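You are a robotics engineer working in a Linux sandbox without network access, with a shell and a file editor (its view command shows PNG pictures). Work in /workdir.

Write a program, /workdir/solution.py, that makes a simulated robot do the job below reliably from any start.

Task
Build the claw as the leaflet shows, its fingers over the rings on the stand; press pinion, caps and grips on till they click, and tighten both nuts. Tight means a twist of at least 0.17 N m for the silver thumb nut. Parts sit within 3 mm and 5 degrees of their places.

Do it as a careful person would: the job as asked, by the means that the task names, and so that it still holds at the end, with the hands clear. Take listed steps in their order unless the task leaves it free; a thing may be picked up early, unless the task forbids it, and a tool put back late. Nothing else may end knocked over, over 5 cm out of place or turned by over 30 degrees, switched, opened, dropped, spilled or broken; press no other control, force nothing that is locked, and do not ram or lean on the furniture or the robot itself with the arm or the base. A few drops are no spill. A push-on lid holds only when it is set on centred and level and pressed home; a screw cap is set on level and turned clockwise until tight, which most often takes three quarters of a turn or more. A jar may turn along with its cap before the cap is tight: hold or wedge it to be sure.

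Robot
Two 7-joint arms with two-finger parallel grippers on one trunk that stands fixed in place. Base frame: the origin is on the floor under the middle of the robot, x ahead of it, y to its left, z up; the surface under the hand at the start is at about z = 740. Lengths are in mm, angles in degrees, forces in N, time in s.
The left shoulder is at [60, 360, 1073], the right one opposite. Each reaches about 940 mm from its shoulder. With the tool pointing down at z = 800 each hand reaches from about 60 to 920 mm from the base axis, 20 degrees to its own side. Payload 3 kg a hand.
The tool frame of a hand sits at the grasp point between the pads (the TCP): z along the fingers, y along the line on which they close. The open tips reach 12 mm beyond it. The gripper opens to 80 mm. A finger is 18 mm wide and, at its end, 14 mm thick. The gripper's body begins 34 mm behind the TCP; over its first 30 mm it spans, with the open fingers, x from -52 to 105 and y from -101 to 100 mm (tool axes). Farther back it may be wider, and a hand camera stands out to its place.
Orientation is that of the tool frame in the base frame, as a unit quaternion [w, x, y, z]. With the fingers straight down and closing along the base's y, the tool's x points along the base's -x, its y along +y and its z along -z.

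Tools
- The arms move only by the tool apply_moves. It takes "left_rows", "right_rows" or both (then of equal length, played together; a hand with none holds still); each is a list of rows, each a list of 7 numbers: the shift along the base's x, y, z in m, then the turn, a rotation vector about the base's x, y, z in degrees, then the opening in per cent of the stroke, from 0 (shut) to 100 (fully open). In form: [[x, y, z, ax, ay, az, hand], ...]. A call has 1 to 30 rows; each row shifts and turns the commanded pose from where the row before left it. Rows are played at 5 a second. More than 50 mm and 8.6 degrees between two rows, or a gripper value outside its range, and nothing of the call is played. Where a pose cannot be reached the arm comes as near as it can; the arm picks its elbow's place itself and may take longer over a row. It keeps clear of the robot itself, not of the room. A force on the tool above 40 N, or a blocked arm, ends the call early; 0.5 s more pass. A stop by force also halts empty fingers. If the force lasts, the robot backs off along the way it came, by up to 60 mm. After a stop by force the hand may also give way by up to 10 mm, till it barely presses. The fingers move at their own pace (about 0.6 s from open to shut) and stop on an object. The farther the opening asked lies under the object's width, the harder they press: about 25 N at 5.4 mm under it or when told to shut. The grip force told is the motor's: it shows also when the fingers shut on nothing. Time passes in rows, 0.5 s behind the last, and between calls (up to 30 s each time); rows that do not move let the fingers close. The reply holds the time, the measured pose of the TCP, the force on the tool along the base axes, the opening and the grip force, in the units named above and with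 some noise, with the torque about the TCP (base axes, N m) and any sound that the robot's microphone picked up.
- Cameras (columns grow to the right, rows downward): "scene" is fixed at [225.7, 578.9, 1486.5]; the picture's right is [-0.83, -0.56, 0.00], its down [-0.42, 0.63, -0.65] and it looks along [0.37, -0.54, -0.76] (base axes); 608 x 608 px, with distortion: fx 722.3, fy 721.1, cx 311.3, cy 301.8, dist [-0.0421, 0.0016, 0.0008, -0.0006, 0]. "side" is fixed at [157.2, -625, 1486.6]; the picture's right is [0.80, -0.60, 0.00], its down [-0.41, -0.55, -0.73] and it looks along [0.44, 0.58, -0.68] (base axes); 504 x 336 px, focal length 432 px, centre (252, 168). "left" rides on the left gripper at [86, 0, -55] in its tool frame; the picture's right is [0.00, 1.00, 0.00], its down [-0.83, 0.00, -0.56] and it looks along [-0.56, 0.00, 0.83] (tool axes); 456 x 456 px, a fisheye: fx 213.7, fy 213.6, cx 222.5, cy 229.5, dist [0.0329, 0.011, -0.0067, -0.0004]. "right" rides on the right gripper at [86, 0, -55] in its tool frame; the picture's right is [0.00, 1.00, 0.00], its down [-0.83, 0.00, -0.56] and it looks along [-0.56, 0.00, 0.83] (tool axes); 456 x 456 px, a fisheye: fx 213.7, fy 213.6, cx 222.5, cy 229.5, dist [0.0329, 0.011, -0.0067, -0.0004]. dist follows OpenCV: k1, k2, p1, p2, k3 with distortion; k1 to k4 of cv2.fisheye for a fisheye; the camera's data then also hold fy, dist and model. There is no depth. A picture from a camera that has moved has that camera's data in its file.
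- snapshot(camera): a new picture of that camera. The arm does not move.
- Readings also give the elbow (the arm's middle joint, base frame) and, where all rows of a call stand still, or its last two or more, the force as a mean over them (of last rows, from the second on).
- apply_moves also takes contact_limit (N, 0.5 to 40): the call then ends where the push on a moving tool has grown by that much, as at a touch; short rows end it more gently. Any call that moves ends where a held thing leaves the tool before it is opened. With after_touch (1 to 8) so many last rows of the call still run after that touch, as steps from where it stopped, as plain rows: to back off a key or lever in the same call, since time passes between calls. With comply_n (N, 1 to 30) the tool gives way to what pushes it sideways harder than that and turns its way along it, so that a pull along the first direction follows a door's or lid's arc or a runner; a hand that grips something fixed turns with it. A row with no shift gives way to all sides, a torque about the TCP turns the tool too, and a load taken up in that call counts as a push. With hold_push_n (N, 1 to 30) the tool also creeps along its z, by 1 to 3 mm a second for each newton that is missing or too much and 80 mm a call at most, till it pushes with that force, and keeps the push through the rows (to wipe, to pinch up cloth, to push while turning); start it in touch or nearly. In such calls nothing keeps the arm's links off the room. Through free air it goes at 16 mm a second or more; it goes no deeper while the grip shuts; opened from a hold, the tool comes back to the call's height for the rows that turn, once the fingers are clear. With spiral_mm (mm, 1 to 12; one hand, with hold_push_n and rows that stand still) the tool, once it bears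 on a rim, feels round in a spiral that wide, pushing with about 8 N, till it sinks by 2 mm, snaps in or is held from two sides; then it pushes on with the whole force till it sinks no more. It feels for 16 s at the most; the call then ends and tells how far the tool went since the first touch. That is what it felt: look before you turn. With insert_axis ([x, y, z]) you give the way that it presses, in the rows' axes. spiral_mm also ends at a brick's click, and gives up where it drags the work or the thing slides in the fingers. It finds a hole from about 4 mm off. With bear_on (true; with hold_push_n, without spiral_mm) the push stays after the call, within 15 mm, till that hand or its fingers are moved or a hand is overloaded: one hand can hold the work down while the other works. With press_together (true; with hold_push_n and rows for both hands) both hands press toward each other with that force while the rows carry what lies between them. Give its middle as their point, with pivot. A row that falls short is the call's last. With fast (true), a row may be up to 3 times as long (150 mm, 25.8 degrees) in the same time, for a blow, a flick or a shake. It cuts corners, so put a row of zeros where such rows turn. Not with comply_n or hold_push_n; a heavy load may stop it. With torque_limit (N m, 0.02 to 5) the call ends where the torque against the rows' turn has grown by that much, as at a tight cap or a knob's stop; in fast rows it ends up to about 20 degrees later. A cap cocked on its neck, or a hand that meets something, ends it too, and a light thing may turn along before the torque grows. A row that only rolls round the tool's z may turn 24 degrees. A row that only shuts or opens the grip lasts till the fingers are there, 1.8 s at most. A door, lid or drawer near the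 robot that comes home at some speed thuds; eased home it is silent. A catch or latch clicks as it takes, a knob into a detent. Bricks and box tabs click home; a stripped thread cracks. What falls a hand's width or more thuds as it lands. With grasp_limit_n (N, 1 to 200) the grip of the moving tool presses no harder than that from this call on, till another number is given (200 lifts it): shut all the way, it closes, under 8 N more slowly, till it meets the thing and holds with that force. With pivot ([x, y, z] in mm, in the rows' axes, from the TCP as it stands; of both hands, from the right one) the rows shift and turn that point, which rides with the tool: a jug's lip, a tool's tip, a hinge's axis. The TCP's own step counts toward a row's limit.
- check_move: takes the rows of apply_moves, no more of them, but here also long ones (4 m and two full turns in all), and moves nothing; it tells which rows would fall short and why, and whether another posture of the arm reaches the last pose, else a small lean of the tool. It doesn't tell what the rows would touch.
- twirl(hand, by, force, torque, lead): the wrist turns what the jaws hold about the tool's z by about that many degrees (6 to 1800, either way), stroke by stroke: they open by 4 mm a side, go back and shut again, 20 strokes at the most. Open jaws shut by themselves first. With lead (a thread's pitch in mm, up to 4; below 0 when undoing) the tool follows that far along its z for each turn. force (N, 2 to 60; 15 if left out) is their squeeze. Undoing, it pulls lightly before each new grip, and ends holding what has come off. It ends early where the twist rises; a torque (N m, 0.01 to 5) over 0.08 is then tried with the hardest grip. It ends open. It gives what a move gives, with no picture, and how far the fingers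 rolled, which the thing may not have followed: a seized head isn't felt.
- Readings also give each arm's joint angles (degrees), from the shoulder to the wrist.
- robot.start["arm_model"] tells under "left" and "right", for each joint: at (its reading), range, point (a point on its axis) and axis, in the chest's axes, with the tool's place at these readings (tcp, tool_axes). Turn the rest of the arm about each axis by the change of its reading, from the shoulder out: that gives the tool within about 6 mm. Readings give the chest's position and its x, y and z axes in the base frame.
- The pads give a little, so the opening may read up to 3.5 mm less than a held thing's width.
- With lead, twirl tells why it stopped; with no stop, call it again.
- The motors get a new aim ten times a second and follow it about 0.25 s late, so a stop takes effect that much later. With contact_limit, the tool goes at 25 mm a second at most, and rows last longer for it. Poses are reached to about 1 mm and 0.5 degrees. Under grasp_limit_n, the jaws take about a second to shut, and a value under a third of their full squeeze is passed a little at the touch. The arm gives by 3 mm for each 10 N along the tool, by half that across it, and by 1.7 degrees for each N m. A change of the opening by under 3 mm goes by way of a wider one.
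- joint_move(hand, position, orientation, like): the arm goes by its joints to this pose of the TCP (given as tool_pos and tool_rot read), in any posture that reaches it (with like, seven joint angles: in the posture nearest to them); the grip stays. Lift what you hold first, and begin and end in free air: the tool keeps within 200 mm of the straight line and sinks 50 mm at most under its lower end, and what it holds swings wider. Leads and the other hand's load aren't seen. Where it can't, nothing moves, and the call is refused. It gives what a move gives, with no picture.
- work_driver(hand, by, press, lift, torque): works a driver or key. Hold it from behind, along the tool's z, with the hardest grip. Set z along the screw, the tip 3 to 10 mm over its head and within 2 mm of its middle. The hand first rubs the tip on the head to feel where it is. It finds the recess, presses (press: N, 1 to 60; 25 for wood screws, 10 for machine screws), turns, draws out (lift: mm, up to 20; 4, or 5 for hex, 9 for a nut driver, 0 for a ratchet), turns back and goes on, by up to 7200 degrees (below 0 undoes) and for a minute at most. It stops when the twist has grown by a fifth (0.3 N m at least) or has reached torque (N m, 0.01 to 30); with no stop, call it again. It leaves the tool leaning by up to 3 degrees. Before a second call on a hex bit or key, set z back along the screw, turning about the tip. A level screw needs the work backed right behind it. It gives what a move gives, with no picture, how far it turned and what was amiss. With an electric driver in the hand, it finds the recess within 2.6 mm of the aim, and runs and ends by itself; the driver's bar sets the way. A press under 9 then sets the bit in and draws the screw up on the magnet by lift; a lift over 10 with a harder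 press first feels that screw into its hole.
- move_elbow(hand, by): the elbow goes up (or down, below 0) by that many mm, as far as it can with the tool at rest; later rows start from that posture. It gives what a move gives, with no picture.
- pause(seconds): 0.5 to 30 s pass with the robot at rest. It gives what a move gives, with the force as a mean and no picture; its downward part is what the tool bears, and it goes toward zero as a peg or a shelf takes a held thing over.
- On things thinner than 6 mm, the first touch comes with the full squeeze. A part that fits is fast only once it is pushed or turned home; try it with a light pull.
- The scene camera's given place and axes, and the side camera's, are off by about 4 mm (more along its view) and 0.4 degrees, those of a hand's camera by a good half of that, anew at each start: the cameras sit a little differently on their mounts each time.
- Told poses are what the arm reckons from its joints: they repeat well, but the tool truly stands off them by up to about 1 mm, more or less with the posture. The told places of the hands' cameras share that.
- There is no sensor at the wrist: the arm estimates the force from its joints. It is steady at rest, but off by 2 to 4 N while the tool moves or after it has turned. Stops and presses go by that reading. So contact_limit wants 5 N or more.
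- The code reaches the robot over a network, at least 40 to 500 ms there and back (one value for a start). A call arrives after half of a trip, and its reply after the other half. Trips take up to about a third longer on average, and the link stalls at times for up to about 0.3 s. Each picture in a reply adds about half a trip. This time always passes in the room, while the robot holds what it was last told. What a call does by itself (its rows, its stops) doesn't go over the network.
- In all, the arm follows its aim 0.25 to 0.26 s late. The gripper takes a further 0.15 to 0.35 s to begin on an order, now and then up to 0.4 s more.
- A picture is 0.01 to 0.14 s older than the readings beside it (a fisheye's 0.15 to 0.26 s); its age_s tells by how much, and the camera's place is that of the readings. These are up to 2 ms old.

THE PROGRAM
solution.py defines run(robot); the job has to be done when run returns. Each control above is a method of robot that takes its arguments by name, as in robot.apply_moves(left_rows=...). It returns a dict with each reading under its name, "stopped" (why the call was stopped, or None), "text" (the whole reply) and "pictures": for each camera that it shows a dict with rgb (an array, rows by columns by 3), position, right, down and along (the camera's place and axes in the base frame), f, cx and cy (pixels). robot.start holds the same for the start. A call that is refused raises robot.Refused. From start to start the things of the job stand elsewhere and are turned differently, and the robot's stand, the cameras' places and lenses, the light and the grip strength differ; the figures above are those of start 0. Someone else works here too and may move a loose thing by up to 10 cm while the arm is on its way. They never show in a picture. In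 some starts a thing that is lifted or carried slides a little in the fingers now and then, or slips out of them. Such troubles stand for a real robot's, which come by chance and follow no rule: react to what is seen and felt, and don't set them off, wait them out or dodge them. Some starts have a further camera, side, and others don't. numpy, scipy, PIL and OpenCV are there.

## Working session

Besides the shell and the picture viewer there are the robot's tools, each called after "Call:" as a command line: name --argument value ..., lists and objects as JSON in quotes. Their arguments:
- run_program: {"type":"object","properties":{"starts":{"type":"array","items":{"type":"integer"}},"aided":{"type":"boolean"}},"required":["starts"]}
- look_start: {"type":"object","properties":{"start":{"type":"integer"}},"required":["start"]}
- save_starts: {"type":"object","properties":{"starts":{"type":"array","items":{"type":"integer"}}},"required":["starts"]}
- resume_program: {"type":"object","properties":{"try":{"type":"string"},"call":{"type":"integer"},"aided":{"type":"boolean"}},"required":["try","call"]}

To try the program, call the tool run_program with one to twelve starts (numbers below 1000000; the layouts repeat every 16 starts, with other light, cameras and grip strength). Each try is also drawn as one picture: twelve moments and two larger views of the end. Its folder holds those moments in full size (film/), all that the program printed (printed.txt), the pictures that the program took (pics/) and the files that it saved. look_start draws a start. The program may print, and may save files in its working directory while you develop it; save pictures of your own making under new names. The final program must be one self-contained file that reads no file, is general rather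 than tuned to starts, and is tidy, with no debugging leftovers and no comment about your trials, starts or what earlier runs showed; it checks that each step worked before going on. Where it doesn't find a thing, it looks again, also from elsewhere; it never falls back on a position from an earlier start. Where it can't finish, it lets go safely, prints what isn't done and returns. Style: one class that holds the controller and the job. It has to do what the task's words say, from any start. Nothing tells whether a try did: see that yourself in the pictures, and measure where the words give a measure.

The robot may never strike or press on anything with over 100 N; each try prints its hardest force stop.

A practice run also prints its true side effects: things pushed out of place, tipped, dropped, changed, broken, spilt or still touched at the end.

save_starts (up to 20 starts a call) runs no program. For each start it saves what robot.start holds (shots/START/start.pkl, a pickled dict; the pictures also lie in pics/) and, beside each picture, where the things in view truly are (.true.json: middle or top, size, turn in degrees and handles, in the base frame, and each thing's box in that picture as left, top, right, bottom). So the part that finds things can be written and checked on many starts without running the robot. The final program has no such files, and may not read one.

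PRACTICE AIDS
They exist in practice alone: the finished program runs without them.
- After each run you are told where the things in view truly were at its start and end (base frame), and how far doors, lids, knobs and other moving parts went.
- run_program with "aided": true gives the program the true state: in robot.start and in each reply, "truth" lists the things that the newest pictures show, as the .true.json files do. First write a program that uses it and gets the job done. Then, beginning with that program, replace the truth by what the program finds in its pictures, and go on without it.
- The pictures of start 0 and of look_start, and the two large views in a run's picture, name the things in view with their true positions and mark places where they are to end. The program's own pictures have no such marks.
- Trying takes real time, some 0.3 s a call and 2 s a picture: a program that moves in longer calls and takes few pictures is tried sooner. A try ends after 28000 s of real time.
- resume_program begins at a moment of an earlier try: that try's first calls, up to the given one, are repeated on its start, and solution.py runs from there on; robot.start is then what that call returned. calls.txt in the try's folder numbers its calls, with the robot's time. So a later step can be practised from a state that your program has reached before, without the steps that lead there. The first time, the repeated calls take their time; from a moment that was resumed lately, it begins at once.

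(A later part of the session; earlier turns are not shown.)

```bash
cd /workdir && cat src/d_table.py src/e_robot.py
```

```text
# ---------------------------------------------------------------- the table from above

TABLE = 740.0
DECK = TABLE + 48
CORNER = np.array([260, -720])
SIZE = (800, 1440)


def whiten(views):
    """Gives each view the gain that turns the table's wood to a grey of 1."""
    for hand in {view.hand for view in views}:
        own = [view for view in views if view.hand == hand]
        colours = np.vstack([cv2.blur(view.rgb, (5, 5))[30:260:5, 120:340:5].reshape(-1, 3) for view in own]) + 1
        tints = np.log(colours[:, ::2] / colours[:, 1:2])
        warm = (tints[:, 0] - tints[:, 1] > 0.05) & (colours[:, 1] > 50)
        wood = np.median(colours[warm, 1]) * np.exp(np.insert(np.median(tints[warm], 0), 1, 0))
        for view in own:
            view.wood = wood


def from_above(views, heights):
    """The views blended on a surface, a pixel to the mm: its tints, and the grain of its edges."""
    ground = level(np.mgrid[3.5:SIZE[0]:8, 3.5:SIZE[1]:8].reshape(2, -1).T + CORNER, np.min(heights))
    ground = ground.reshape(SIZE[0] // 8, -1, 3)
    above = np.broadcast_to(np.float32(heights - np.min(heights)), SIZE)
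    total = np.full(SIZE + (6,), 1e-12, np.float32) * np.float32((1, 1, 1, 0, 0, 1))
    for view in views:
        steep = unit(view.camera[:3, 3] - ground)[..., 2]
        steep *= (steep > 0.55) & ndimage.binary_erosion(in_sight(view, ground))
        for rows, columns in ndimage.find_objects(np.uint8(steep > 0)):
            fine = np.s_[8 * rows.start:8 * rows.stop, 8 * columns.start:8 * columns.stop]
            low, high = (pixels(view, ground[rows, columns] + (0, 0, z)) for z in (0, 1))
            places, slopes, share = (cv2.resize(np.float32(item), None, fx=8, fy=8)
                                     for item in (low, high - low, steep[rows, columns] ** 14))
            image = sample(view.rgb, places + slopes * above[fine][..., None])
            layers = [image / np.float32(view.wood), grain(image, 0.02), np.ones_like(share)]
            total[fine] += np.dstack(layers) * share[..., None]
    total /= total[..., 5:]
    return SimpleNamespace(tints=tint(cv2.blur(total[..., :3], (3, 3))), grain=total[..., 3:5] * np.float32((-1, 1)))


def tint(colours):
    """Redness, blueness and lightness, as logarithms."""
    red, green, blue = np.moveaxis(np.log(np.maximum(colours, 0) + 0.08), -1, 0)
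    return np.stack([red - green, blue - green, (red + green + blue) / 3], -1)


def likeness(tints, kind):
    colour, spread = np.float32(COLOURS[kind])
    return np.exp(-0.5 * (((tints - colour) / spread) ** 2).sum(-1))


def nearest(views, point, count):
    """The views that show this point from closest by."""
    seeing = [view for view in views if in_sight(view, np.array([point]))[0]]
    return sorted(seeing, key=lambda view: np.linalg.norm(view.camera[:3, 3] - point))[:count]


def paint(canvas, polygon, value):
    cv2.fillPoly(canvas, [np.round((polygon[:, 1::-1] - CORNER[::-1]) * 16).astype(np.int32)], value, shift=4)


def best_rectangle(weights, length, width, yaws):
    """The place of the rectangle that holds most of the weights and has least of them round it."""
    small = cv2.resize(weights.astype(np.float32), None, fx=0.25, fy=0.25, interpolation=cv2.INTER_AREA)
    cells = level(np.mgrid[-45:46, -45:46].reshape(2, -1).T * 4, 0)
    found = []
    for yaw in yaws:
        outside = (np.abs(apply(pose(yaw=-yaw), cells)[:, :2]) - (length / 2, width / 2)).max(1)
        sums = cv2.filter2D(small, -1, ((outside < 0) * 2.0 - (outside < 12)).reshape(91, 91))
        x, y = np.array(np.unravel_index(sums.argmax(), sums.shape)) * 4 + 1.5 + CORNER
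        found.append((sums.max(), pose(x, y, TABLE, yaw)))
    return max(found, key=lambda item: item[0])[1]


def find_trays(views):
    """The two trays, as (shape, place)."""
    tints, trays = from_above(views, TABLE + 7).tints, []
    for kind in ('blue tray', 'dark tray'):
        place = best_rectangle(likeness(tints, kind), 246, 218, range(-90, 90, 3))
        close = nearest(views, place[:3, 3], 4)
        place = search(close, SHAPES[kind], [place @ pose(yaw=yaw) for yaw in (-1, 0, 1)], lattice(3, 1))[0][1]
        trays.append((SHAPES[kind], refine(close, SHAPES[kind], place, (3, 3, 0, 0, 0, 2))[0]))
    return trays


def find_stand(views, trays):
    """The place of the stand, and the share of its outline that was seen."""
    dark = likeness(from_above(views, DECK).tints, 'stand')
    for _, place in trays:
        paint(dark, apply(place, level(box(-140, 140, -125, 125), 0)), 0)
    middle = best_rectangle(dark, 150, 116, range(-45, 46, 3))
    close = nearest(views, middle[:3, 3], 3)
    places = [middle @ pose(yaw=yaw) @ pose(-13, 0, DECK - TABLE) for yaw in np.arange(-7.5, 8, 0.75)]
    place = search(close, SHAPES['stand'], places, lattice(16, 1))[0][1]
    return refine(close, SHAPES['stand'], place, (3, 3, 0, 0, 0, 2))


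def find_leaflet(views, stand):
    """The middle of the leaflet's foot, which is where the paper begins beyond the stand."""
    tints = from_above(views, TABLE).tints
    paper = np.minimum(tints[..., 2], 0.6) + 2 * np.minimum(tints[..., 1] - tints[..., 0], 0.15)
    grid = np.stack(np.meshgrid(np.arange(150, 330), np.arange(-380, 381, 4), [0], indexing='ij'), -1)[:, :, 0]
    found = []
    for yaw in np.arange(-12, 12.1, 0.5):
        frame = pose(*stand[:2, 3], TABLE, yaw)
        strip = sample(paper, (apply(frame, grid)[..., :2] - CORNER)[..., ::-1])
        rise = ndimage.uniform_filter1d(np.clip(strip[4:] - strip[:-4], -0.3, 0.3), 105, axis=1, mode='constant')
        row, column = np.unravel_index(rise.argmax(), rise.shape)
        found.append((rise.max(), frame @ pose(*grid[row + 2, column])))
    return max(found, key=lambda item: item[0])[1]


def cells_of(points):
    return tuple(np.moveaxis(np.clip(points[..., :2] - CORNER + 0.5, 0, np.array(SIZE) - 1).astype(int), -1, 0))


def relief_of(things):
    """The heights of the table and of upright things on it."""
    relief = np.full(SIZE, TABLE, np.float32)
    tops = [apply(place, level(body.outline, body.high)) for shape, place in things for body in shape.prisms]
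    for top in sorted(tops, key=lambda points: points[0, 2]):
        paint(relief, top, top[0, 2])
    return relief


def lyings(relief, kind, place):
    """The ways in which the part may lie here: flat on most of the ground under it, or over a step in it."""
    centre, points = apply(place, SHAPES[kind].centre), apply(place, SHAPES[kind].points)
    lifts, low = relief[cells_of(points)] - points[:, 2], points[:, 2].min()
    found = [pose(z=np.percentile(relief[cells_of(points[points[:, 2] < low + 1.5])], 50, method='nearest') - low) @ place]
    faces = ConvexHull(np.vstack([np.c_[(points - centre)[:, :2], lifts], (0, 0, lifts.min() - 50)])).equations
    faces = faces[faces[:, 2] > 0.75]
    for spot in ((0, 0), (3, 0), (-3, 0), (0, 3), (0, -3))[:5 * len(faces)]:
        x, y, z, offset = faces[((faces[:, :2] @ spot + faces[:, 3]) / faces[:, 2]).argmax()]
        tip = unit(np.array([-y, x, 0])) * np.degrees(np.arccos(min(z, 1)))
        lying = twist(np.r_[centre - (0, 0, offset / z), tip]) @ pose(*-centre) @ place
        if all(np.abs(untwist(inverse(other) @ lying)).max() > 1.5 for other in found):
            found.append(lying)
    return found


def inside_of(kind):
    """Points just under the top of a part's main body, beside the label if it has one."""
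    body = SHAPES[kind].prisms[0]
    points = np.argwhere(body.depth[::6, ::6] > (0 if kind == 'pinion' else 2)) * 6 * SHAPES[kind].cell + body.corner
    return level(points[(points[:, 0] > -2) | (kind != 'servo')], body.high - 2)


def colour_match(views, kind, place):
    """How much of the part's silhouette has the part's colour, from 0 to 1."""
    points = apply(place, inside_of(kind))
    likes = [likeness(tint(sample(view.rgb, pixels(view, points)[None])[0] / view.wood), kind)[in_sight(view, points)]
             for view in views]
    return np.mean(np.concatenate(likes + [[0]]) > 0.08)


def sightings(layer, kind, rest, allowed, count):
    """Places where the table, seen from above, shows the part's colour and its outline in this resting pose."""
    points, tangents, _, _ = edges_seen(SHAPES[kind], apply(inverse(rest), (0, 0, 1e4)))
    points, tangents, inner = apply(rest, points), tangents @ rest[:3, :3].T, apply(rest, inside_of(kind))
    height = 2 * round(np.percentile(points[:, 2], 60) / 2)
    some = np.flatnonzero(np.abs(points[:, 2] - height) < 5)
    some = some[::len(some) // 70 + 1]
    top = layer(height)
    grains, colour = top.grain.view(np.complex64)[..., 0], np.minimum(1.5 * likeness(top.tints, kind) ** 0.5, 1)
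    radius = np.linalg.norm(points[:, :2], axis=1).max()
    period = max(PERIODS[kind], 1) if abs(rest[2, 2]) > 0.99 else 360
    yaws = np.arange(0, period, min(130 / radius, 9 if period > 36 else 4))
    gate = (cv2.blur(colour, (11, 11)) * cv2.blur(np.abs(grains), (int(radius) + 8,) * 2) ** 0.5 * allowed).ravel()
    middles = np.flatnonzero(gate > 0.1)
    middles = np.sort(middles[np.argsort(-gate[middles])[:min(500000 // len(yaws), 80000)]])

    def under(image, offsets):
        return image.take(middles[:, None] + np.round(offsets[:, :2]).astype(int) @ (SIZE[1], 1), mode='clip')

    scores = []
    for yaw in yaws:
        wanted = doubled(apply(pose(yaw=yaw + 90), tangents[some])) @ (1, -1j)
        edges = (under(grains, apply(pose(yaw=yaw), points[some])) @ np.complex64(wanted / np.abs(wanted).sum())).real
        filled = under(colour, apply(pose(yaw=yaw), inner[::len(inner) // 24 + 1])).mean(1)
        scores.append((edges + (0.5 if kind == 'pinion' else 0.02)) * filled ** 2)
    scores, middles, places = np.array(scores), np.stack(np.unravel_index(middles, SIZE), -1) + CORNER, []
    while len(places) < count and scores.max(initial=0) > 0.05:
        turn, best = np.unravel_index(scores.argmax(), scores.shape)
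        places.append(pose(*middles[best], 0, yaws[turn]) @ rest)
        scores[np.ix_(np.abs(wrap(yaws - yaws[turn], period)) < 90,
                      np.linalg.norm(middles - middles[best], axis=1) < max(10, 0.7 * radius))] = 0
    return places


def fit_part(views, relief, kind, rest, reach):
    """Fits a part that lies within this reach of a resting pose. Its score runs from 0 to 1."""
    shape, fits = SHAPES[kind], []
    turn = 5 if PERIODS[kind] or abs(rest[2, 2]) < 0.99 else 0
    for tipped, place in enumerate(lyings(relief, kind, rest)):
        places = [place @ pose(yaw=yaw) for yaw in (range(-18, 18, 3) if kind == 'pinion' else [0])]
        start = search(views, shape, places, lattice(reach, 0.5))[0][1]
        slack = (3, 3, 0.5, 2, 2, turn) if lean(place @ inverse(rest)) > 1 else (3, 3, 0, 0, 0, turn)
        fitted, share = refine(views, shape, start, slack, frame=pose(*apply(start, shape.centre)))
        turned = pose(yaw=heading(fitted @ inverse(place))) @ rest
        fits.append(SimpleNamespace(kind=kind, place=fitted, share=share * (0.9 if tipped else 1), moves=0,
                                    rest=pose(*apply(fitted, shape.centre) - apply(turned, shape.centre)) @ turned))
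    part = max(fits, key=lambda fit: fit.share)
    part.score = part.share * colour_match(views, kind, part.place) ** 0.5 * (1 if lean(rest) < 1 else 0.8)
    return part


def find_parts(views, relief, wanted, floor, upright):
    """All that may be a wanted part on ground of about this height; upright leaves out those that lie otherwise."""
    layer = cache(lambda height: from_above(views, np.clip(relief, floor, floor + 4) + height))
    allowed, found = (relief >= floor) & (relief < floor + 12.3), []
    for kind, count in wanted.items():
        for rest in RESTS[kind][:1 if upright else None]:
            for place in sightings(layer, kind, rest, allowed, count + 4):
                close = nearest(views, apply(place, SHAPES[kind].centre) + (0, 0, floor), 4)
                close = [view for view in close if view.hand == close[0].hand]
                found.append(fit_part(close[:3], relief, kind, place, 2.5))
    return found


def solids(parts, frame=np.eye(4)):
    return [(SHAPES[part.kind], frame @ part.place) for part in parts]

# ---------------------------------------------------------------- the arms

HANDS = {'left': 1, 'right': -1}
DOWN = pose(pitch=180)
MOUNT = pose(85.6, 0, -54.7, pitch=-34.25) @ pose(yaw=90)


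def pointing(x, y, z, yaw=0.0, tilt=0.0):
    """A tool pose: fingers down, the camera toward the robot at yaw 0, and lowered by the tilt."""
    return pose(x, y, z, yaw, -tilt) @ DOWN


def raised(tool, by):
    return pose(z=by) @ tool


def shoulder(hand):
    return np.array([60, 360 * HANDS[hand], 1073])


def coordinates(hand, tool):
    """A tool pose as position, lean (a level rotation vector) and yaw, the yaw unwound as the wrist's joint has it."""
    axis = tool[:3, 2]
    tip = np.r_[unit(np.array([axis[1], -axis[0]])) * np.degrees(np.arccos(np.clip(-axis[2], -1, 1))), 0]
    middle = mid_yaw(hand, tool)
    yaw = heading(twist(np.r_[0, 0, 0, -tip]) @ tool @ DOWN)
    return np.r_[tool[:3, 3], tip[:2], middle + wrap(yaw - middle)]


def from_coordinates(values):
    return twist(np.r_[values[:5], 0]) @ pose(yaw=values[5]) @ DOWN


def bearing(hand, tool):
    x, y, _ = apply(tool, (0, 0, -207)) - shoulder(hand)
    return np.degrees(np.arctan2(y, x))


def mid_yaw(hand, tool):
    """The yaw at which the wrist is in the middle of its roll."""
    return bearing(hand, tool) - 45 * HANDS[hand]


def spare_reach(hand, tool):
    """How much farther the arm could stretch at this pose."""
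    x, y, z = (shoulder(hand) - tool[:3, 3]) @ tool[:3, :3]
    return 719 - np.hypot(np.hypot(x, y) - 88, z + 207)


def block(x0, x1, y0, y1, z0, z1, step):
    """Points on the faces of a box."""
    ticks = [np.linspace(low, high, int(abs(high - low) / step) + 2) for low, high in ((x0, x1), (y0, y1), (z0, z1))]
    points = np.stack(np.meshgrid(*ticks, indexing='ij'), -1)
    skin = np.ones(points.shape[:3], bool)
    skin[1:-1, 1:-1, 1:-1] = False
    return points[skin]


JAW = np.vstack([block(-9, 9, 0, 14, -4.5, 12, 3)]
                + [block(-11, 11, out - 10, out, z - 2, z, 3.5) for z, out in ((-8, 17), (-13, 21), (-19, 26), (-27, 28))])
PALM = np.vstack([block(-30, 23, -106, 106, -64, -31, 6), block(-55, -27, -20, 20, -64, -39, 6),
                  block(20, 111, -20, 20, -80, -44, 6), block(-45, 45, -100, 100, -100, -70, 20)])
WRIST = 60 * unit(block(-1, 1, -1, 1, -1, 0, 0.25))


def clearance(hand, tool, things, width=70, margin=10, spare=0.5):
    """The least distance from the table and from things of a hand whose jaws shut by the margin onto this width."""
    wrist = np.r_[88 * unit(apply(inverse(tool), shoulder(hand))[:2]), -207]
    palm = np.vstack([apply(tool, PALM), WRIST + apply(tool, wrist)])
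    height = palm[:, 2].min() - TABLE
    if height < 0:
        return height
    jaw = JAW * (1 + (spare - 0.5) / 9, 1, 1)
    jaw[:, 1] += width / 2 + np.interp(JAW[:, 1], (0, 14), (1.7, margin / 2 + spare))
    return min(height, gap(np.vstack([apply(tool, jaw), apply(tool, jaw * (1, -1, 1)), palm]), things))


def strain(hand, tool):
    """A cost that grows toward the end of the arm's reach and of the wrist's roll, and on the other arm's side."""
    stretch, across = spare_reach(hand, tool), -tool[1, 3] * HANDS[hand]
    if stretch < 2 or across > 220:
        return np.inf
    roll = abs(coordinates(hand, tool)[5] - mid_yaw(hand, tool))
    if roll > 156:
        return np.inf
    return max(25 - stretch, 0) ** 2 / 50 + roll / 80 + max(roll - 124, 0) / 6 + max(across - 60, 0) / 30


def in_reach(hand, tool):
    """The pose drawn toward the shoulder as far as the arm needs it."""
    return pose(*polar(min(spare_reach(hand, tool) - 15, 0), bearing(hand, tool))) @ tool


def grasps(kind, place, fitting):
    """The ways to take a part that lies at this place, for fitting it or just for moving it: (cost, tool, width)."""
    upright = lean(place) < 4
    floor = apply(place, SHAPES[kind].points)[:, 2].min()
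    for spot in HOLDS[kind]:
        if fitting and (spot.cost is None or not upright):
            continue
        x, y, z = apply(place, (spot.x, spot.y, (spot.low + spot.high) / 2))
        if spot.yaw is not None:
            across = (place @ pose(yaw=spot.yaw))[:3, 1]
            yaws = np.degrees(np.arctan2(-across[0], across[1])) + np.array([0, 180] if abs(across[2]) < 0.5 else [])
        elif abs(place[2, 2]) > 0.85:
            yaws = heading(place) + np.arange(0, 360, 12)
        else:
            yaws = np.degrees(np.arctan2(place[1, 2], place[0, 2])) + np.array([0, 180])
        low = place[2, 3] + spot.low if upright else max(floor + 1.3, z - 6)
        top = place[2, 3] + spot.high if upright else z + 4
        own = spot.cost if fitting else np.hypot(*(SHAPES[kind].centre[:2] - (spot.x, spot.y))) / 6 + 15 * (spot.width < 8)
        tilts = [0] if fitting and kind == 'nut' else range(-50, 51, 5)
        for tilt, roll, up in product(tilts, [0] if fitting else (0, -6, 6, -12, 12), (0, 2.2, 3.5, 6)):
            slant = abs(np.sin(np.radians(roll)))
            lost = up + slant * (spot.width + 16)
            bite = top - low - lost
            corner = 12 * np.cos(np.radians(tilt)) + 9 * abs(np.sin(np.radians(tilt))) + slant * (spot.width / 2 + 17)
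            cost = own + abs(tilt) / 4 + tilt / 10 + tilt ** 2 / 100 + 12 * lost / max(bite, 1)
            for back, yaw in enumerate(yaws if bite > (4 if fitting else 2.3) else ()):
                tool = pose(x, y, low + up + corner, yaw, -tilt, roll) @ pose(y=-roll / 5.7) @ DOWN
                crooked = 30 * abs(tool[:3, 1] @ place[:3, 2])
                yield cost + crooked + 4 * (fitting and back and PERIODS[kind] == 360), tool, spot.width


# Ways for the jaws to stand round a part, the tightest last: cost, margin, room to spare and the clearance due.
TAKING = [(0, 10, 2.5, 0.9), (1, 6, 2.5, 0.9), (5, 3.6, 2.5, 0.9), (8, 6, 0.5, 0.9), (12, 3.6, 0.5, 0.9)]
LEAVING = [(0, 10, 0.5, 0.9), (2, 6, 0.5, 0.9), (6, 3.6, 0.5, 0.9)]
BRUSHING = [(2, 2.4, 0.5, -1.5)]


def room(hand, tool, width, things, choices):
    """The cost and the opening with which the jaws are clear of things round a part of this width."""
    def clear(choice):
        return clearance(hand, tool, things, width, *choice[1:3]) > choice[3]

    if not clear(choices[-1]):
        return np.inf, None
    cost, margin, _, _ = next(filter(clear, choices))
    return cost, width + margin


def alike(tool, other):
    """Whether two tool poses put the jaws in much the same place."""
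    return np.linalg.norm(apply(tool - other, (0, 0, 10))) < 6 and abs(tool[:3, 1] @ other[:3, 1]) > 0.9


def plan_carry(part, goals, around, there, focus, misses):
    """The cheapest way to take a part from among the things around it and, with goals, to set it at one of them."""
    best = SimpleNamespace(cost=np.inf)
    for (own, tool, width), hand in product(sorted(grasps(part.kind, part.place, bool(goals)), key=lambda item: item[0]), HANDS):
        if own >= best.cost:
            break
        cost = own + strain(hand, tool) + 15 * sum(alike(tool, miss) for miss in misses)
        if cost >= best.cost:
            continue
        grasp = inverse(part.place) @ tool
        extra, opening = room(hand, tool, width, around, TAKING)
        plan = SimpleNamespace(part=part, hand=hand, grasp=grasp, width=width, opening=opening, release=width + 10)
        if not goals:
            plan.cost = cost + extra + min(lean(pointing(0, 0, 0, 0, tilt) @ inverse(grasp)) for tilt in range(-45, 26, 5))
            best = min(best, plan, key=lambda item: item.cost)
        for turn, goal in goals.items() if cost + extra < best.cost else ():
            end = goal @ grasp
            total = cost + extra + strain(hand, end) + np.linalg.norm((end @ MOUNT)[:2, 3] - focus[:2]) / 60
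            if total < best.cost:
                more, release = room(hand, end, width, there, LEAVING + BRUSHING * (part.kind == 'servo'))
                if total + more < best.cost:
                    best = SimpleNamespace(**vars(plan) | dict(cost=total + more, turn=turn, release=release))
    return best


def plan_rest(hand, kind, held, opening, spot, yaw):
    """The tool pose that lays a held part on the table at this spot, as upright as it can and at about this yaw."""
    points = apply(held, SHAPES[kind].points)
    hull = np.vstack([points, JAW + (0, opening / 2, 1), PALM])
    found = []
    for turn, tilt in product(range(0, 360, 15), np.arange(-50, 51, 2.5)):
        tool = pointing(0, 0, 0, turn, tilt)
        x, y, _ = spot - apply(tool @ held, SHAPES[kind].centre)
        tool = pose(x, y, TABLE - apply(tool, hull)[:, 2].min()) @ tool
        fall = apply(tool, points)[:, 2].min() - TABLE
        askew = abs(wrap(heading(tool @ held) - yaw, max(PERIODS[kind], 1)))
        found.append((lean(tool @ held) + 2 * fall + askew / 20 + strain(hand, tool), tool))
    return min(found, key=lambda item: item[0])[1]


def plan_reach(place, yaws, things, width):
    """The hand and the tool pose that most easily bring the fingertips to this place, at one of these yaws."""
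    found = []
    for hand, yaw, tilt in product(HANDS, yaws, range(-36, 37, 9)):
        tool = raised(place @ pointing(0, 0, 0, yaw, tilt) @ pose(z=-12), abs(tilt) / 6)
        cramped = max(-clearance(hand, tool, things, width), 0)
        found.append((abs(tilt) / 3 + strain(hand, tool) + 10 * cramped, hand, tool))
    return min(found, key=lambda item: item[0])[1:]
```

```bash
cd /workdir && sed -n 1,345p src/f_job.py
```

```text
# ---------------------------------------------------------------- the job

TRANSIT = DECK + 75
DRAW = 40
# The wrist's turn in one stroke, how far a nut sinks by that, and the twist in N m to which it is tightened.
STROKE, LEAD, TIGHT = 240, 0.533, 0.3
# The share of a thing's outline that has to show for it to count as seen.
SEEN = 0.28
# Where the left hand stops to look at the table, with the right one 480 mm beside it.
SWEEPS = [[(505, 360), (645, 360), (780, 360), (780, 120), (645, 120), (505, 120)],
          [(x, y) for y, row in ((0, 1), (240, -1), (480, 1)) for x in (430, 575, 720)[::row]]]


class Setback(Exception):
    """A step did not go as planned."""


class ClawBuilder:
    """Drives the two arms and builds the claw with them."""

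    def __init__(self, robot):
        self.robot = robot
        self.readings = dict(robot.start)
        self.mount = dict.fromkeys(HANDS, MOUNT)
        self.offset = dict.fromkeys(HANDS, np.zeros(3))
        self.opening = {hand: self.width(hand) for hand in HANDS}
        self.push = dict.fromkeys(HANDS, 0.0)
        self.wood = {}
        self.stand = self.leaflet = self.carry = None
        self.trays, self.loose, self.built, self.misses, self.doubts = [], [], [], [], []
        self.clicked = self.drawn = self.done = False

    # ------------------------------------------------------------ readings and moves

    def call(self, control, **arguments):
        try:
            reply = getattr(self.robot, control)(**arguments)
        except self.robot.Refused as refusal:
            raise Setback(f'{control} was refused: {refusal}') from refusal
        self.readings.update(reply)
        self.clicked |= 'snap' in str(reply.get('heard'))
        return reply

    def tool(self, hand):
        matrix = pose(*self.readings[hand + '_tool_pos'] + self.offset[hand])
        matrix[:3, :3] = Rotation.from_quat(np.roll(self.readings[hand + '_tool_rot'], -1)).as_matrix()
        return matrix

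    def width(self, hand):
        return self.readings[hand + '_gripper_width']

    def row(self, hand, shift=(0, 0, 0), turn=(0, 0, 0)):
        return np.r_[np.divide(shift, 1000), turn, np.clip(self.opening[hand] / 0.8, 0, 100)].tolist()

    def rows(self, hand, here, goal, step=45.0):
        """Rows that lead the tool from one pose to another, and one that lets it come to rest."""
        start, end, rows = coordinates(hand, here), coordinates(hand, goal), []
        count = int(max(np.linalg.norm((end - start)[:3]) / step, np.linalg.norm((end - start)[3:]) / 8)) + 1
        for values in np.linspace(start, end, count + 1)[1:]:
            there = from_coordinates(values)
            turn = untwist(there @ inverse(here))[3:]
            parts = int(np.linalg.norm(turn) / 8.55) + 1
            rows += [self.row(hand, (there - here)[:3, 3] / parts, turn / parts)] * parts
            here = there
        return rows + [self.row(hand)]

    def play(self, rows, **options):
        """Plays each hand's rows together; returns whether a limit that was asked for ended them."""
        count = max(map(len, rows.values()))
        rows = {hand + '_rows': own + [self.row(hand)] * (count - len(own)) for hand, own in rows.items()}
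        for first in range(0, count, 30):
            batch = {name: own[first:first + 30] for name, own in rows.items()}
            stopped = self.call('apply_moves', **batch, **options)['stopped']
            if stopped and 'asked' not in stopped:
                raise Setback(stopped)
            if stopped:
                return True
        return False

    def move(self, hand, *goals, step=45.0, rest=2, **options):
        """Leads the tool through the goals, taking back the push that the last move has left."""
        starts, self.push[hand] = (raised(self.tool(hand), -self.push[hand]),) + goals, 0.0
        rows = [row for here, goal in zip(starts, goals) for row in self.rows(hand, here, goal, step)]
        return self.play({hand: rows + [self.row(hand)] * rest}, **options)

    def sink(self, hand, goal, step=2.5):
        """Lowers the tool to the goal, or till it bears on something; returns how far it stays above the goal."""
        while True:
            before = self.tool(hand)[2, 3]
            stopped = self.move(hand, goal, step=step, rest=1, contact_limit=14)
            above = self.tool(hand)[2, 3] - goal[2, 3]
            if not stopped or above < 1 or before - self.tool(hand)[2, 3] < 1:
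                self.push[hand] = above if above > 0.7 and not stopped else 0.0
                return above
            goal = raised(self.tool(hand), -above)

    def steer(self, hand, goal, height, share=0.6):
        """A pose at this height over the goal. It mends just a share of the tool's miss, as short moves overshoot."""
        return pose(*(raised(goal, height) - self.tool(hand))[:3, 3] * (share, share, 1)) @ self.tool(hand)

    def roll(self, hand, by, shift=(0, 0, 0), step=23.0, **options):
        """Turns the upright tool about its own axis, clockwise below 0."""
        count = int(abs(by) / step) + 1
        rows = [self.row(hand, np.divide(shift, count), (0, 0, by / count))] * count
        return self.play({hand: rows + [self.row(hand)] * 2}, **options)

    def jaws(self, hand, opening, squeeze=200):
        self.opening[hand] = opening
        self.play({hand: [self.row(hand)] * 2}, grasp_limit_n=squeeze)

    def let_go(self, hand, opening=0.0):
        """Eases the push, opens the jaws and lifts them clear."""
        self.carry = None
        if self.push[hand] > 1.3:
            self.move(hand, raised(self.tool(hand), -0.5), rest=0)
        self.jaws(hand, max(opening, self.width(hand) + 3.3))
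        self.move(hand, raised(self.tool(hand), 12), raised(self.tool(hand), 45), step=12)

    def travel(self, hand, goal):
        """Goes over all things on the table to the goal, once the other hand has made room."""
        self.park(*HANDS.keys() - {hand})
        self.move(hand, *self.way(hand, goal))
        if np.abs(untwist(inverse(goal) @ self.tool(hand))).max() > 4:
            raise Setback(f'the {hand} hand fell short of its goal')

    def way(self, hand, goal):
        """Poses that lead up, across and down to the goal, clear of the leaflet."""
        up, over = (raised(tool, max(TRANSIT - tool[2, 3], 0)) for tool in (self.tool(hand), goal))
        between = map(from_coordinates, np.linspace(coordinates(hand, up), coordinates(hand, over), 16))
        if not self.leaflet or min(clearance(hand, raised(tool, -20), [self.leaflet]) for tool in between) > 5:
            return [up, over, goal]
        back = [pose(min(self.leaflet[1][0, 3] - 110 - tool[0, 3], 0)) @ tool for tool in (up, over)]
        return [up, *back, over, goal]

    def park(self, hand):
        goal = pointing(480, 410 * HANDS[hand], 1000)
        if np.linalg.norm((goal - self.tool(hand))[:3, 3]) > 60:
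            self.move(hand, *self.way(hand, goal)[:-1], rest=0)

    def unwind(self, hand):
        """Gives an arm whose shoulder has wound itself up its first posture back."""
        if abs(self.readings[hand + '_joint angles'][2]) > 80:
            self.travel(hand, pointing(570, 220 * HANDS[hand], 1020))
            note('unwind', self.readings[hand + '_joint angles'])
            self.call('joint_move', hand=hand, position=list(self.readings[hand + '_tool_pos']),
                      orientation=list(self.readings[hand + '_tool_rot']),
                      like=list(self.robot.start[hand + '_joint angles']))
            note('unwound', self.readings[hand + '_joint angles'])

    # ------------------------------------------------------------ looking over the table

    def look(self, hand):
        lens = self.call('snapshot', camera=hand)['pictures'][hand]
        rgb, tool = lens['rgb'].astype(np.float32), self.tool(hand)
        return SimpleNamespace(rgb=rgb, grain=grain(rgb, 0.02), lens=lens, hand=hand, tool=tool,
                               camera=tool @ self.mount[hand], width=self.width(hand), wood=self.wood.get(hand))

    def sweep(self, stops):
        """Pictures of the whole table from both hands."""
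        views = []
        for hand in HANDS:
            self.park(hand)
            if not self.carry:
                self.opening[hand] = 80
        for x, y in stops:
            goals = {'left': pointing(x, y, TABLE + 195), 'right': pointing(x, y - 480, TABLE + 195)}
            self.play({hand: self.rows(hand, self.tool(hand), goals[hand]) + [self.row(hand)] * 2 for hand in HANDS})
            views += [self.look(hand) for hand in HANDS]
        return views

    def overlooks(self, hand):
        """Close pictures of the stand from three sides, each taken when it is asked for."""
        for yaw in (0, -80, -160):
            self.opening[hand] = 80
            self.travel(hand, in_reach(hand, self.stand @ pointing(70 + 0.42 * yaw, 0, 76, yaw * HANDS[hand])))
            yield self.look(hand)

    def calibrate(self, hand, views):
        """Finds the camera's mount from the jaws and from the stand seen from three sides; corrects the views."""
        close, mount = list(self.overlooks(hand)), self.mount[hand]
        for _ in range(2):
            mount, stand = tune_mount(close, fit_mount(views + close, mount), self.stand)
        if hand == 'left':
            self.stand = raised(stand, DECK - stand[2, 3])
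        shift = (self.stand - stand)[:3, 3]
        self.mount[hand], self.offset[hand] = mount, self.offset[hand] + shift
        note('mount', hand, untwist(inverse(MOUNT) @ mount), 'offset', shift)
        for view in views:
            view.tool = pose(*shift) @ view.tool
            view.camera = view.tool @ mount

    def survey(self):
        """Calibrates both cameras and finds everything on the table."""
        views = []
        for stops in SWEEPS:
            views += self.sweep(stops)
            whiten(views)
            own = {hand: [view for view in views if view.hand == hand] for hand in HANDS}
            for hand in HANDS:
                self.mount[hand], self.wood[hand] = fit_mount(own[hand], MOUNT), own[hand][0].wood
            for view in views:
                view.camera = view.tool @ self.mount[view.hand]
            self.stand, share = find_stand(views, find_trays(views))
            if share > SEEN:
                break
        else:
            raise Setback('the stand is not to be seen')
        for hand in HANDS:
            self.calibrate(hand, own[hand])
        self.trays = find_trays(views)
        self.leaflet = SHAPES['leaflet'], find_leaflet(views, self.stand) @ pose(roll=90)
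        keep('setup', (self.mount, self.offset, self.wood, self.stand, [place for _, place in self.trays], self.leaflet[1]))
        self.take_stock(views, upright=True)

    def work(self, but=None):
        """The stand and the parts on it."""
        return [(SHAPES['stand'], self.stand)] + solids([part for part in self.built if part is not but], self.stand)

    def relief(self, parts=()):
        relief = relief_of(self.trays + self.work() + solids(parts))
        paint(relief, apply(self.leaflet[1] @ pose(roll=-90), level(box(0, 400, -215, 215), 0)), TABLE + 250)
        return relief

    def missing(self):
        return Counter(kind for kind, _ in LEAFLET[len(self.built):]) - Counter(part.kind for part in self.loose)

    def take_stock(self, views, floor=TABLE, upright=False):
        """Adds to the known loose parts the missing ones that these views show."""
        found = find_parts(views, self.relief(), self.missing(), floor, upright)
        note('stock', dict(self.missing()) if self.loose else '', floor)
        for part in found:
            part.score *= 0.5 ** sum(other.kind == part.kind and distance(other.place, part.place) < 6
                                     for other in self.doubts)
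        for part in sorted(found, key=lambda part: -part.score * len(SHAPES[part.kind].points) ** 0.25):
            apart = gap(apply(part.place, inside_of(part.kind)), solids(self.loose) + self.work()[1:]) > 0
            if apart and part.score > 0.15 and part.kind in self.missing():
                self.loose.append(part)
                note('  found', part.kind, part.place[:3, 3].round(), part.share, part.score, 'lean', lean(part.place)) if not upright or part.score < 0.3 or lean(part.place) > 1 else 0

    def look_round(self, hand, point):
        """Looks for missing parts near a point."""
        self.opening[hand], views = 80, []
        for x, y in ((70, -35), (20, 35)):
            self.travel(hand, in_reach(hand, pointing(min(point[0] + x, 780), point[1] + y, TABLE + 180)))
            views.append(self.look(hand))
        self.take_stock(views)

    def find(self, kind):
        """The loose parts of this kind; where none is known, it looks over the table again, and then on the stand."""
        def known():
            return [part for part in self.loose if part.kind == kind]

        for stops in SWEEPS:
            if not known():
                self.take_stock(self.sweep(stops))
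        views = [] if known() else list(self.overlooks(self.nearer_hand()))
        for floor in (TABLE + 12, DECK - 1, DECK + 7, DECK + 14):
            if not known():
                self.take_stock(views, floor)
        if not known():
            self.doubts = []
            raise Setback(f'no {kind} is to be seen')
        return known()

    def nearer_hand(self):
        return 'left' if self.stand[1, 3] > 0 else 'right'

    # ------------------------------------------------------------ looking closely

    def see_loose(self, part, view, reach):
        """Finds the exact place of a loose part; one that has gone is forgotten and looked for round about."""
        seen = fit_part([view], self.relief(), part.kind, part.rest, reach)
        note('  loose', untwist(inverse(part.place) @ seen.place), seen.share, seen.score)
        keep('loose', (part.kind, seen.place, seen.share))
        if seen.share < (0.7 if part.kind == 'pinion' else 1) * SEEN:
            self.loose = [other for other in self.loose if other is not part]
            self.doubts.append(part)
            self.look_round(view.hand, part.place[:3, 3])
            raise Setback(f'the {part.kind} is not where it was seen')
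        before, part.place, part.rest = part.place, seen.place, seen.rest
        if distance(before, part.place) > 3.5 or lean(inverse(before) @ part.place) > 9:
            raise Setback(f'the {part.kind} lies otherwise than it seemed')

    def see_held(self, view):
        """Finds where the carried part sits in the jaws, between which it may have slid and tipped."""
        kind, held = self.carry.part.kind, self.carry.held
        seen, share = fit_held(view, kind, held)
        note('  held', untwist(seen @ inverse(held)), share, 'w', view.width)
        keep('held', (kind, view.tool @ held, view.tool @ seen, share))
        if share < 0.7 * SEEN or abs(view.width + 1 - self.carry.width) > 2.5:
            raise Setback(f'the {kind} has shifted in the jaws')
        return seen

    def see_stand(self, view, others=()):
        """Finds the exact place of the stand; if it has been moved far, it is looked for on the whole table."""
        shape, others = SHAPES['stand'], self.work()[1:] + list(others)
        for shifts, yaws, due in (([0], [0], 1.3 * SEEN), ((-9, 0, 9), range(-6, 7), SEEN)):
            places = [self.stand @ pose(x, y, 0, yaw) for x, y, yaw in product(shifts, shifts, yaws)]
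            starts = self.stand, search([view], shape, places, lattice(4.5, 0.5), others)[0][1]
            fits = [refine([view], shape, start, (2, 2, 0.3, 0, 0, 1), others, raised(start, DECK - start[2, 3]))
                    for start in starts]
            place, share = max(fits, key=lambda fit: fit[1])
            note('  stand', untwist(inverse(self.stand) @ place)[[0, 1, 5]], 'z', place[2, 3] - DECK, share)
            if share > due:
                self.stand = place
                keep('stand', place)
                return
        place, share = find_stand(self.sweep(SWEEPS[0]), self.trays)
        if share > SEEN:
            self.stand = place
        raise Setback('the stand is not where it was')

    def see_built(self, view, part, others=()):
        """Finds how a part on the stand lies within its play; returns whether it was seen."""
        (shift, rise, turn), shape = PLAY[part.kind], SHAPES[part.kind]
        others = self.work(part)[1:] + list(others)
        for reach in (5,) if self.carry else (5, 30):
            places = [self.stand @ place for place in leeway(part, reach)]
            start = search([view], shape, places, lattice(2 * shift, 0.5), others)[0][1]
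            prior = min(places, key=lambda place: np.linalg.norm(untwist(inverse(place) @ start)))
            seen, share = refine([view], shape, start, (shift, shift, rise, 0, 0, turn), others, prior)
            note('  built', part.kind, untwist(inverse(self.stand @ part.seat) @ seen)[[0, 1, 2, 5]], share)
            keep('built', (part.kind, seen, share))
            if share > SEEN:
                part.place = inverse(self.stand) @ seen
                return True
        return False

    # ------------------------------------------------------------ carrying

    def plan(self, part, seat=None):
        """The best way to carry a part to its seat or, without one, just to take it."""
        period = PERIODS[part.kind] or 15
        goals = {} if seat is None else {turn: self.stand @ seat @ pose(yaw=turn) for turn in range(0, 360, period)}
        there = [self.leaflet] + self.work()
        around = there + self.trays + solids([other for other in self.loose if distance(other.place, part.place) < 260])
        return plan_carry(part, goals, around, there, apply(self.stand, (60, 0, 0)), self.misses)

    def pick(self, plan):
        """Looks at the part from two heights, takes it and lifts it."""
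        if plan.cost == np.inf or plan.part.moves > 8:
            raise Setback('the jaws find no good hold on the part')
        hand, part = plan.hand, plan.part
        note('pick', part.kind, hand, 'cost', plan.cost, 'at', part.place[:3, 3].round(), 'grasp', plan.grasp[:3, 3].round(1), 'tool', coordinates(hand, part.place @ plan.grasp)[3:].round(), 'open', plan.opening - plan.width, plan.release - plan.width)
        self.unwind(hand)
```

```bash
cd /workdir && sed -n 345,680p src/f_job.py
```

```text
        self.unwind(hand)
        self.opening[hand] = plan.opening
        self.misses.append(part.place @ plan.grasp)
        self.travel(hand, raised(part.place @ plan.grasp, 65))
        self.misses.pop()
        self.see_loose(part, self.look(hand), 6)
        self.move(hand, raised(part.place @ plan.grasp, 22), step=20)
        self.see_loose(part, self.look(hand), 2)
        goal = part.place @ plan.grasp
        self.misses.append(goal)
        if self.sink(hand, goal, 5) > 2:
            raise Setback(f'the jaws met something beside the {part.kind}')
        self.jaws(hand, 0)
        x, _, z = (inverse(self.tool(hand)) @ goal)[:3, 3]
        note('  shut', untwist(inverse(self.tool(hand)) @ goal), 'w', self.width(hand))
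        if abs(self.width(hand) + 1 - plan.width) > 2.5:
            raise Setback(f'the jaws did not shut on the {part.kind}')
        self.misses.pop()
        self.loose = [other for other in self.loose if other is not part]
        self.carry, plan.held = plan, pose(x, 0, z) @ inverse(plan.grasp)
        self.move(hand, raised(self.tool(hand), 25), step=10, rest=0)

    def free_spot(self, kind):
        """A spot of bare table within both hands' reach that has room for this part and the hand."""
        relief, side = self.relief(self.loose), HANDS[self.carry.hand]
        for tool in self.misses:
            relief[cells_of(tool[:3, 3])] = DECK
        radius = np.linalg.norm((SHAPES[kind].points - SHAPES[kind].centre)[:, :2], axis=1).max()
        spots = level(np.mgrid[390:601:5, -150:301:5].reshape(2, -1).T * (1, side), TABLE)
        bare, low = (ndimage.distance_transform_edt(relief < TABLE + rise)[cells_of(spots)] for rise in (1, 30))
        away = np.linalg.norm(spots - (470, 20 * side, TABLE), axis=1)
        return spots[np.argmax(np.minimum(bare - radius, 35) + np.minimum(low - radius, 120) / 2 - away / 20)]

    def put_down(self):
        """Lays the carried part on a free spot, from where it can be taken anew."""
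        hand, part, held, width = self.carry.hand, self.carry.part, self.carry.held, self.carry.width
        seat = next(seat for kind, seat in LEAFLET[len(self.built):] if kind == part.kind)
        goal = plan_rest(hand, part.kind, held, width, self.free_spot(part.kind), heading(self.stand @ seat))
        self.misses.append(goal)
        self.travel(hand, raised(goal, 40))
        above = self.sink(hand, goal, 5)
        note('put down', (goal @ held)[:3, 3].round(), 'lean', lean(goal @ held), 'above', above)
        if above > 7:
            raise Setback(f'the {part.kind} met something on its way down')
        self.misses.pop()
        part.place = part.rest = pose(*(goal @ held)[:2, 3], TABLE, heading(goal @ held))
        part.moves += 1
        self.loose.append(part)
        self.let_go(hand, width + 10)

    def draw_near(self):
        """Draws the stand a little closer by its rear stud, between the trays; parts in its way are moved first."""
        foot = level(SHAPES['stand'].prisms[1].points, -44)
        goal = max((self.stand @ pose(*polar(-DRAW, angle)) for angle in (0, -10, 10, -20, 20)),
                   key=lambda place: min(gap(apply(place, foot), self.trays), 4))
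        for part in list(self.loose):
            if gap(apply(part.place, SHAPES[part.kind].points), [(SHAPES['stand'], goal)]) < 9:
                self.pick(self.plan(part))
                self.put_down()
        hand = self.nearer_hand()
        grasp = pointing(STUDS[0], 0, 28.5 if self.built else 15, -90 * HANDS[hand])
        opening = self.opening[hand] = 32 if self.built else 16
        self.travel(hand, raised(self.stand @ grasp, 35))
        self.see_stand(self.look(hand))
        if self.sink(hand, self.stand @ grasp, 5) > 2:
            raise Setback('the jaws met something beside the stud')
        self.jaws(hand, 0)
        self.drawn = True
        self.move(hand, goal @ grasp, step=4)
        note('drawn', (goal - self.stand)[:3, 3], self.width(hand))
        self.stand = goal
        self.let_go(hand, opening)
        self.see_stand(self.look(hand))

    # ------------------------------------------------------------ fitting

    def side(self, seat):
        """The parts on the same half of the claw as this seat, by their kind's last word."""
        return {part.kind.split()[-1]: part for part in self.built if side_of(part.seat) == side_of(seat)}

    def aim(self, kind, seat):
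        """The seat as the play of the parts under and beside it has left it."""
        side = self.side(seat)
        moved = {name: part.place @ inverse(part.seat) for name, part in side.items()}
        if kind == 'arm' and self.built[-1].kind == 'arm':
            return seat @ pose(yaw=-swing(self.built[-1]) / 2)
        if kind == 'pinion':
            return pose(*apply(moved['servo'], seat[:3, 3]), heading(seat) - 1.8 * swing(side['arm']))
        if kind in ('cap', 'grip'):
            return moved['finger'] @ seat
        if kind in FINGERS:
            due = np.array([apply(side[name].seat, (50, 0, 0)) for name in BARS])
            pins = np.array([apply(side[name].place, (50, 0, 0)) for name in BARS])
            turn = np.degrees(np.cross(unit(due[1] - due[0]), unit(pins[1] - pins[0]))[2])
            return pose(*pins.mean(0), turn) @ pose(*-due.mean(0)) @ seat
        return seat

    def sight(self, seat):
        """Looks at the carried part and its seat; returns the place that it is due in and its place in the tool."""
        carry = self.carry
        view, kind = self.look(carry.hand), carry.part.kind
        held = self.see_held(view)
        others = [(SHAPES[kind], view.tool @ held)]
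        self.see_stand(view, others)
        for part in self.built:
            if part.kind in SUPPORTS.get(kind, ()) and (kind == 'arm' or side_of(part.seat) == side_of(seat)):
                self.see_built(view, part, others)
        place = self.stand @ self.aim(kind, seat) @ pose(yaw=carry.turn)
        if clearance(carry.hand, place @ inverse(held), [self.leaflet] + self.work(), carry.width, 1) < -2:
            raise Setback(f'the {kind} has slid too far in the jaws')
        return place, held

    def insert(self, seat):
        """Lowers the carried part onto its seat; where it bears on something instead, it is tried a little aside."""
        hand, kind = self.carry.hand, self.carry.part.kind
        entry, self.clicked = ENTRIES[kind] - RELEASES[kind], False
        self.travel(hand, raised(self.stand @ seat @ pose(yaw=self.carry.turn) @ inverse(self.carry.held), entry + 20))
        for forth, across, yaw in FEELS:
            place, held = self.sight(seat)
            ahead, aside = unit((place @ inverse(held))[:3, :2].T * (1, 1, 0))
            home = pose(*forth * ahead + across * aside) @ place @ pose(yaw=yaw * TURNS.get(kind, 0)) @ inverse(held)
            self.move(hand, raised(home, entry + 7), step=5)
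            self.move(hand, self.steer(hand, home, entry + 1.5), step=3, rest=1)
            note('  over2', untwist(inverse(place) @ self.tool(hand) @ held))
            above = self.sink(hand, self.steer(hand, home, max(entry - 4, 0)), 2)
            note('  entry', untwist(inverse(place) @ self.tool(hand) @ held), 'above', above)
            if above < 1.5:
                for depth in (2, 3.5, 5, 7) if kind in PRESSED else (2 if kind == 'nut' else 0.3,):
                    if not self.clicked:
                        above = self.sink(hand, self.steer(hand, home, -depth, 0)) - depth
                        note('  down ', untwist(inverse(place) @ self.tool(hand) @ held), self.clicked)
                if self.clicked or above < 2.5:
                    return
            self.move(hand, self.steer(hand, home, entry + 2, 0), raised(home, entry + 20), step=6)
        raise Setback(f'the {kind} does not go onto its place')

    def add(self, kind, seat):
        """Takes a part of this kind and puts it on its seat. One that lies badly is laid down elsewhere first."""
        if kind in FINGERS:
            self.line_up()
        part = min(self.find(kind), key=lambda part: distance(self.stand @ seat, part.place))
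        release = raised(seat, RELEASES[kind])
        plan = self.plan(part, release)
        while plan.cost > (1e3 if part.moves else 28):
            note('relocate', plan.cost)
            plan = self.plan(part)
            x, y, _ = (inverse(self.stand) @ part.place)[:3, 3]
            if plan.cost > 35 and not self.drawn and x > 100 and abs(y) < 160:
                self.draw_near()
                plan = self.plan(part)
            self.pick(plan)
            self.put_down()
            plan = self.plan(part, release)
        self.pick(plan)
        self.insert(release)
        part.seat, part.place, part.hand = seat, self.aim(kind, release if kind == 'nut' else seat), plan.hand
        part.checked, part.fast = self.clicked, self.clicked or kind not in PRESSED + ('nut',)
        self.built.append(part)
        self.carry = None
        if kind == 'nut':
            self.wind_back(plan.hand, self.tool(plan.hand))
            self.roll(plan.hand, -STROKE, (0, 0, -1))
            self.push[plan.hand] += 1 - LEAD
            part.rise = RELEASES[kind] - LEAD
        self.let_go(plan.hand, plan.release)

    def check(self, part):
        """Makes sure that the part last put on is there; if it is not, it counts as missing again."""
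        close = distance(self.tool(part.hand), self.stand @ part.seat) < 120
        for view in chain([self.look(part.hand)] if close else [], self.overlooks(part.hand)):
            self.see_stand(view)
            part.checked = self.see_built(view, part)
            if part.checked:
                return
        self.built.pop()
        raise Setback(f'the {part.kind} is not in its place')

    def press(self, part):
        """Pushes on a part with the shut jaws till it clicks."""
        top = raised(self.stand @ part.place, SHAPES[part.kind].prisms[-1].high)
        hand, tool = plan_reach(top, range(0, 360, 30), [self.leaflet] + self.work(), 0)
        self.opening[hand], self.clicked = 0, False
        self.travel(hand, raised(tool, 15))
        for depth in (2, 5, 8):
            if not self.clicked:
                self.sink(hand, raised(tool, -depth))
        part.fast = part.checked = self.clicked
        part.hand = hand
        self.let_go(hand)
        if not part.fast:
            raise Setback(f'the {part.kind} does not click')

    def wind_back(self, hand, goal):
        """Rolls the tool to where a stroke begins, and shifts it to the goal on the way."""
        tool = self.tool(hand)
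        self.roll(hand, mid_yaw(hand, tool) + STROKE / 2 - coordinates(hand, tool)[5], (goal - tool)[:3, 3])

    def tighten(self, nut):
        """Runs a nut down with a light grip and tightens it with a hard one, four times over as the twist reads roughly."""
        hand, axis = nut.hand, self.stand @ nut.seat @ pointing(0, 0, 17.5)
        axis = pointing(*axis[:3, 3], mid_yaw(hand, axis) + STROKE / 2)
        self.opening[hand] = 30
        self.travel(hand, raised(axis, 25))
        nut.checked = False
        if self.sink(hand, self.steer(hand, axis, nut.rise), 5) > 2.5:
            raise Setback('the jaws met something beside the nut')
        while nut.rise > LEAD:
            self.jaws(hand, 0, squeeze=12)
            if abs(self.width(hand) - 24) > 3:
                raise Setback('the jaws did not shut on the nut')
            self.roll(hand, -STROKE, (0, 0, -1.5 * LEAD))
            nut.rise -= LEAD
            note('  stroke', nut.rise, (inverse(self.stand) @ self.tool(hand))[:3, 3], self.width(hand))
            self.jaws(hand, 30)
            self.wind_back(hand, self.steer(hand, axis, nut.rise, 0.4))
        felt = []
        while felt.count(True) < 4 and felt.count(False) < 5:
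            self.jaws(hand, 0)
            note('  yaw', coordinates(hand, self.tool(hand))[5], self.readings[hand + '_gripper_force'])
            felt.append(self.roll(hand, -40, step=1.5, torque_limit=TIGHT))
            note('  twist', felt, coordinates(hand, self.tool(hand))[5], (inverse(self.stand) @ self.tool(hand))[:3, 3])
            self.jaws(hand, 30)
        self.move(hand, raised(self.tool(hand), 45), step=12)
        self.check(nut)
        nut.rise = max((nut.place - nut.seat)[2, 3], 0)
        nut.fast = felt.count(True) == 4 and nut.rise < 1.2
        if not nut.fast:
            raise Setback('the nut is not tight')

    def straighten(self, part, due):
        """Swings an arm, a link or a finger to this angle, by shutting the jaws on its pin where that is due."""
        pivot = part.seat if part.kind in BARS else part.seat @ pose(yaw=35 * side_of(part.seat)) @ pose(-50)
        pin = raised(pivot @ pose(yaw=due) @ pose(50), 18 - pivot[2, 3])
        hand, tool = plan_reach(self.stand @ pin, (0, 180), [self.leaflet] + self.work(), 20)
        end, beyond = inverse(self.stand) @ tool, swing(part) - np.clip(swing(part), due - 5, due + 5)
        start = pivot @ pose(yaw=beyond) @ inverse(pivot) @ end
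        self.opening[hand] = 30
        self.travel(hand, raised(self.stand @ start, 30))
        self.see_stand(self.look(hand))
        self.move(hand, raised(self.stand @ start, 14), step=6)
        if self.sink(hand, self.steer(hand, self.stand @ start, 0), 4) > 2:
            raise Setback(f'the jaws met something beside the {part.kind}')
        self.jaws(hand, 0, squeeze=6)
        if beyond:
            self.move(hand, self.stand @ end, step=2)
        note('straighten', part.kind, swing(part), due, hand, untwist(inverse(self.stand @ end) @ self.tool(hand)), self.width(hand))
        self.let_go(hand, self.width(hand) + 8)

    def line_up(self):
        """Swings arms and fingers back to their places and links along their arms; returns the worst angle left."""
        sides = [self.side(pose(y=y)) for y in (1, -1)]
        leading = [side.get('finger', side['arm']) for side in sides if 'arm' in side]
        linked = [side for side in sides if 'link' in side and 'finger' not in side]
        for mends_left in range(5, -1, -1):
            unseen = leading + [side['link'] for side in linked]
            for view in self.overlooks(self.nearer_hand()):
                self.see_stand(view)
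                unseen = [part for part in unseen if not self.see_built(view, part)]
                if not unseen:
                    break
            else:
                raise Setback(f'the {unseen[0].kind} on the stand is not to be seen')
            dues = [(part, 0) for part in leading] + [(side['link'], swing(side['arm'])) for side in linked]
            note('line up', [(part.kind, round(swing(part), 1)) for part, _ in dues])
            off = [(part, due) for part, due in dues if abs(swing(part) - due) > (2 if part.kind == 'arm' else 1.2)]
            if not off or not mends_left:
                return max((abs(swing(part) - due) for part, due in dues), default=0)
            self.straighten(*off[0])

    # ------------------------------------------------------------ the course of the job

    def recover(self):
        """Frees the hands after a setback, and looks for a part that one of them has lost."""
        if self.carry:
            hand, kind = self.carry.hand, self.carry.part.kind
            self.jaws(hand, 0)
            if self.width(hand) > 2.5:
                self.put_down()
            else:
                self.let_go(hand)
                self.look_round(hand, self.tool(hand)[:3, 3])
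            if kind in SUPPORTS:
                self.line_up()
        for hand in HANDS:
            if not self.opening[hand]:
                self.let_go(hand, self.width(hand) + 6)
            elif self.tool(hand)[2, 3] < DECK + 45:
                self.move(hand, raised(self.tool(hand), 45), step=12)

    def advance(self):
        """Does the next thing that the job needs."""
        last = self.built[-1] if self.built else None
        if not self.leaflet:
            self.survey()
        elif not (last or self.drawn) and spare_reach(self.nearer_hand(), self.stand @ pointing(STUDS[1], 0, 30)) < 15:
            self.draw_near()
        elif last and not last.checked:
            self.check(last)
        elif last and not last.fast:
            (self.tighten if last.kind == 'nut' else self.press)(last)
        elif len(self.built) < len(LEAFLET):
            note('=====', len(self.built), LEAFLET[len(self.built)][0])
            self.add(*LEAFLET[len(self.built)])
        elif self.line_up() < 2.5:
            self.done = True
        else:
            raise Setback('the fingers do not stay over the rings')

    def build(self):
        """Works through the leaflet, trying each step again after a setback, and ends with both hands clear."""
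        setbacks, upset = Counter(), None
        while not self.done and setbacks[len(self.built)] < 10:
            try:
                if upset:
                    self.recover()
                    upset = None
                self.advance()
            except Setback as setback:
                note('SETBACK', setback)
                setbacks[len(self.built)] += 1
                upset = setback
        if not self.done:
            undone = [part.kind for part in self.built if not part.fast] + [kind for kind, _ in LEAFLET[len(self.built):]]
            print(f'Stopped because {upset}. Not done: {", ".join(undone + ["fingers over the rings"])}.')
            with suppress(Setback):
                self.recover()
        for hand in HANDS:
            with suppress(Setback):
                self.park(hand)
        if self.done:
            print('The claw is built.')


def run(robot):
    ClawBuilder(robot).build()
```

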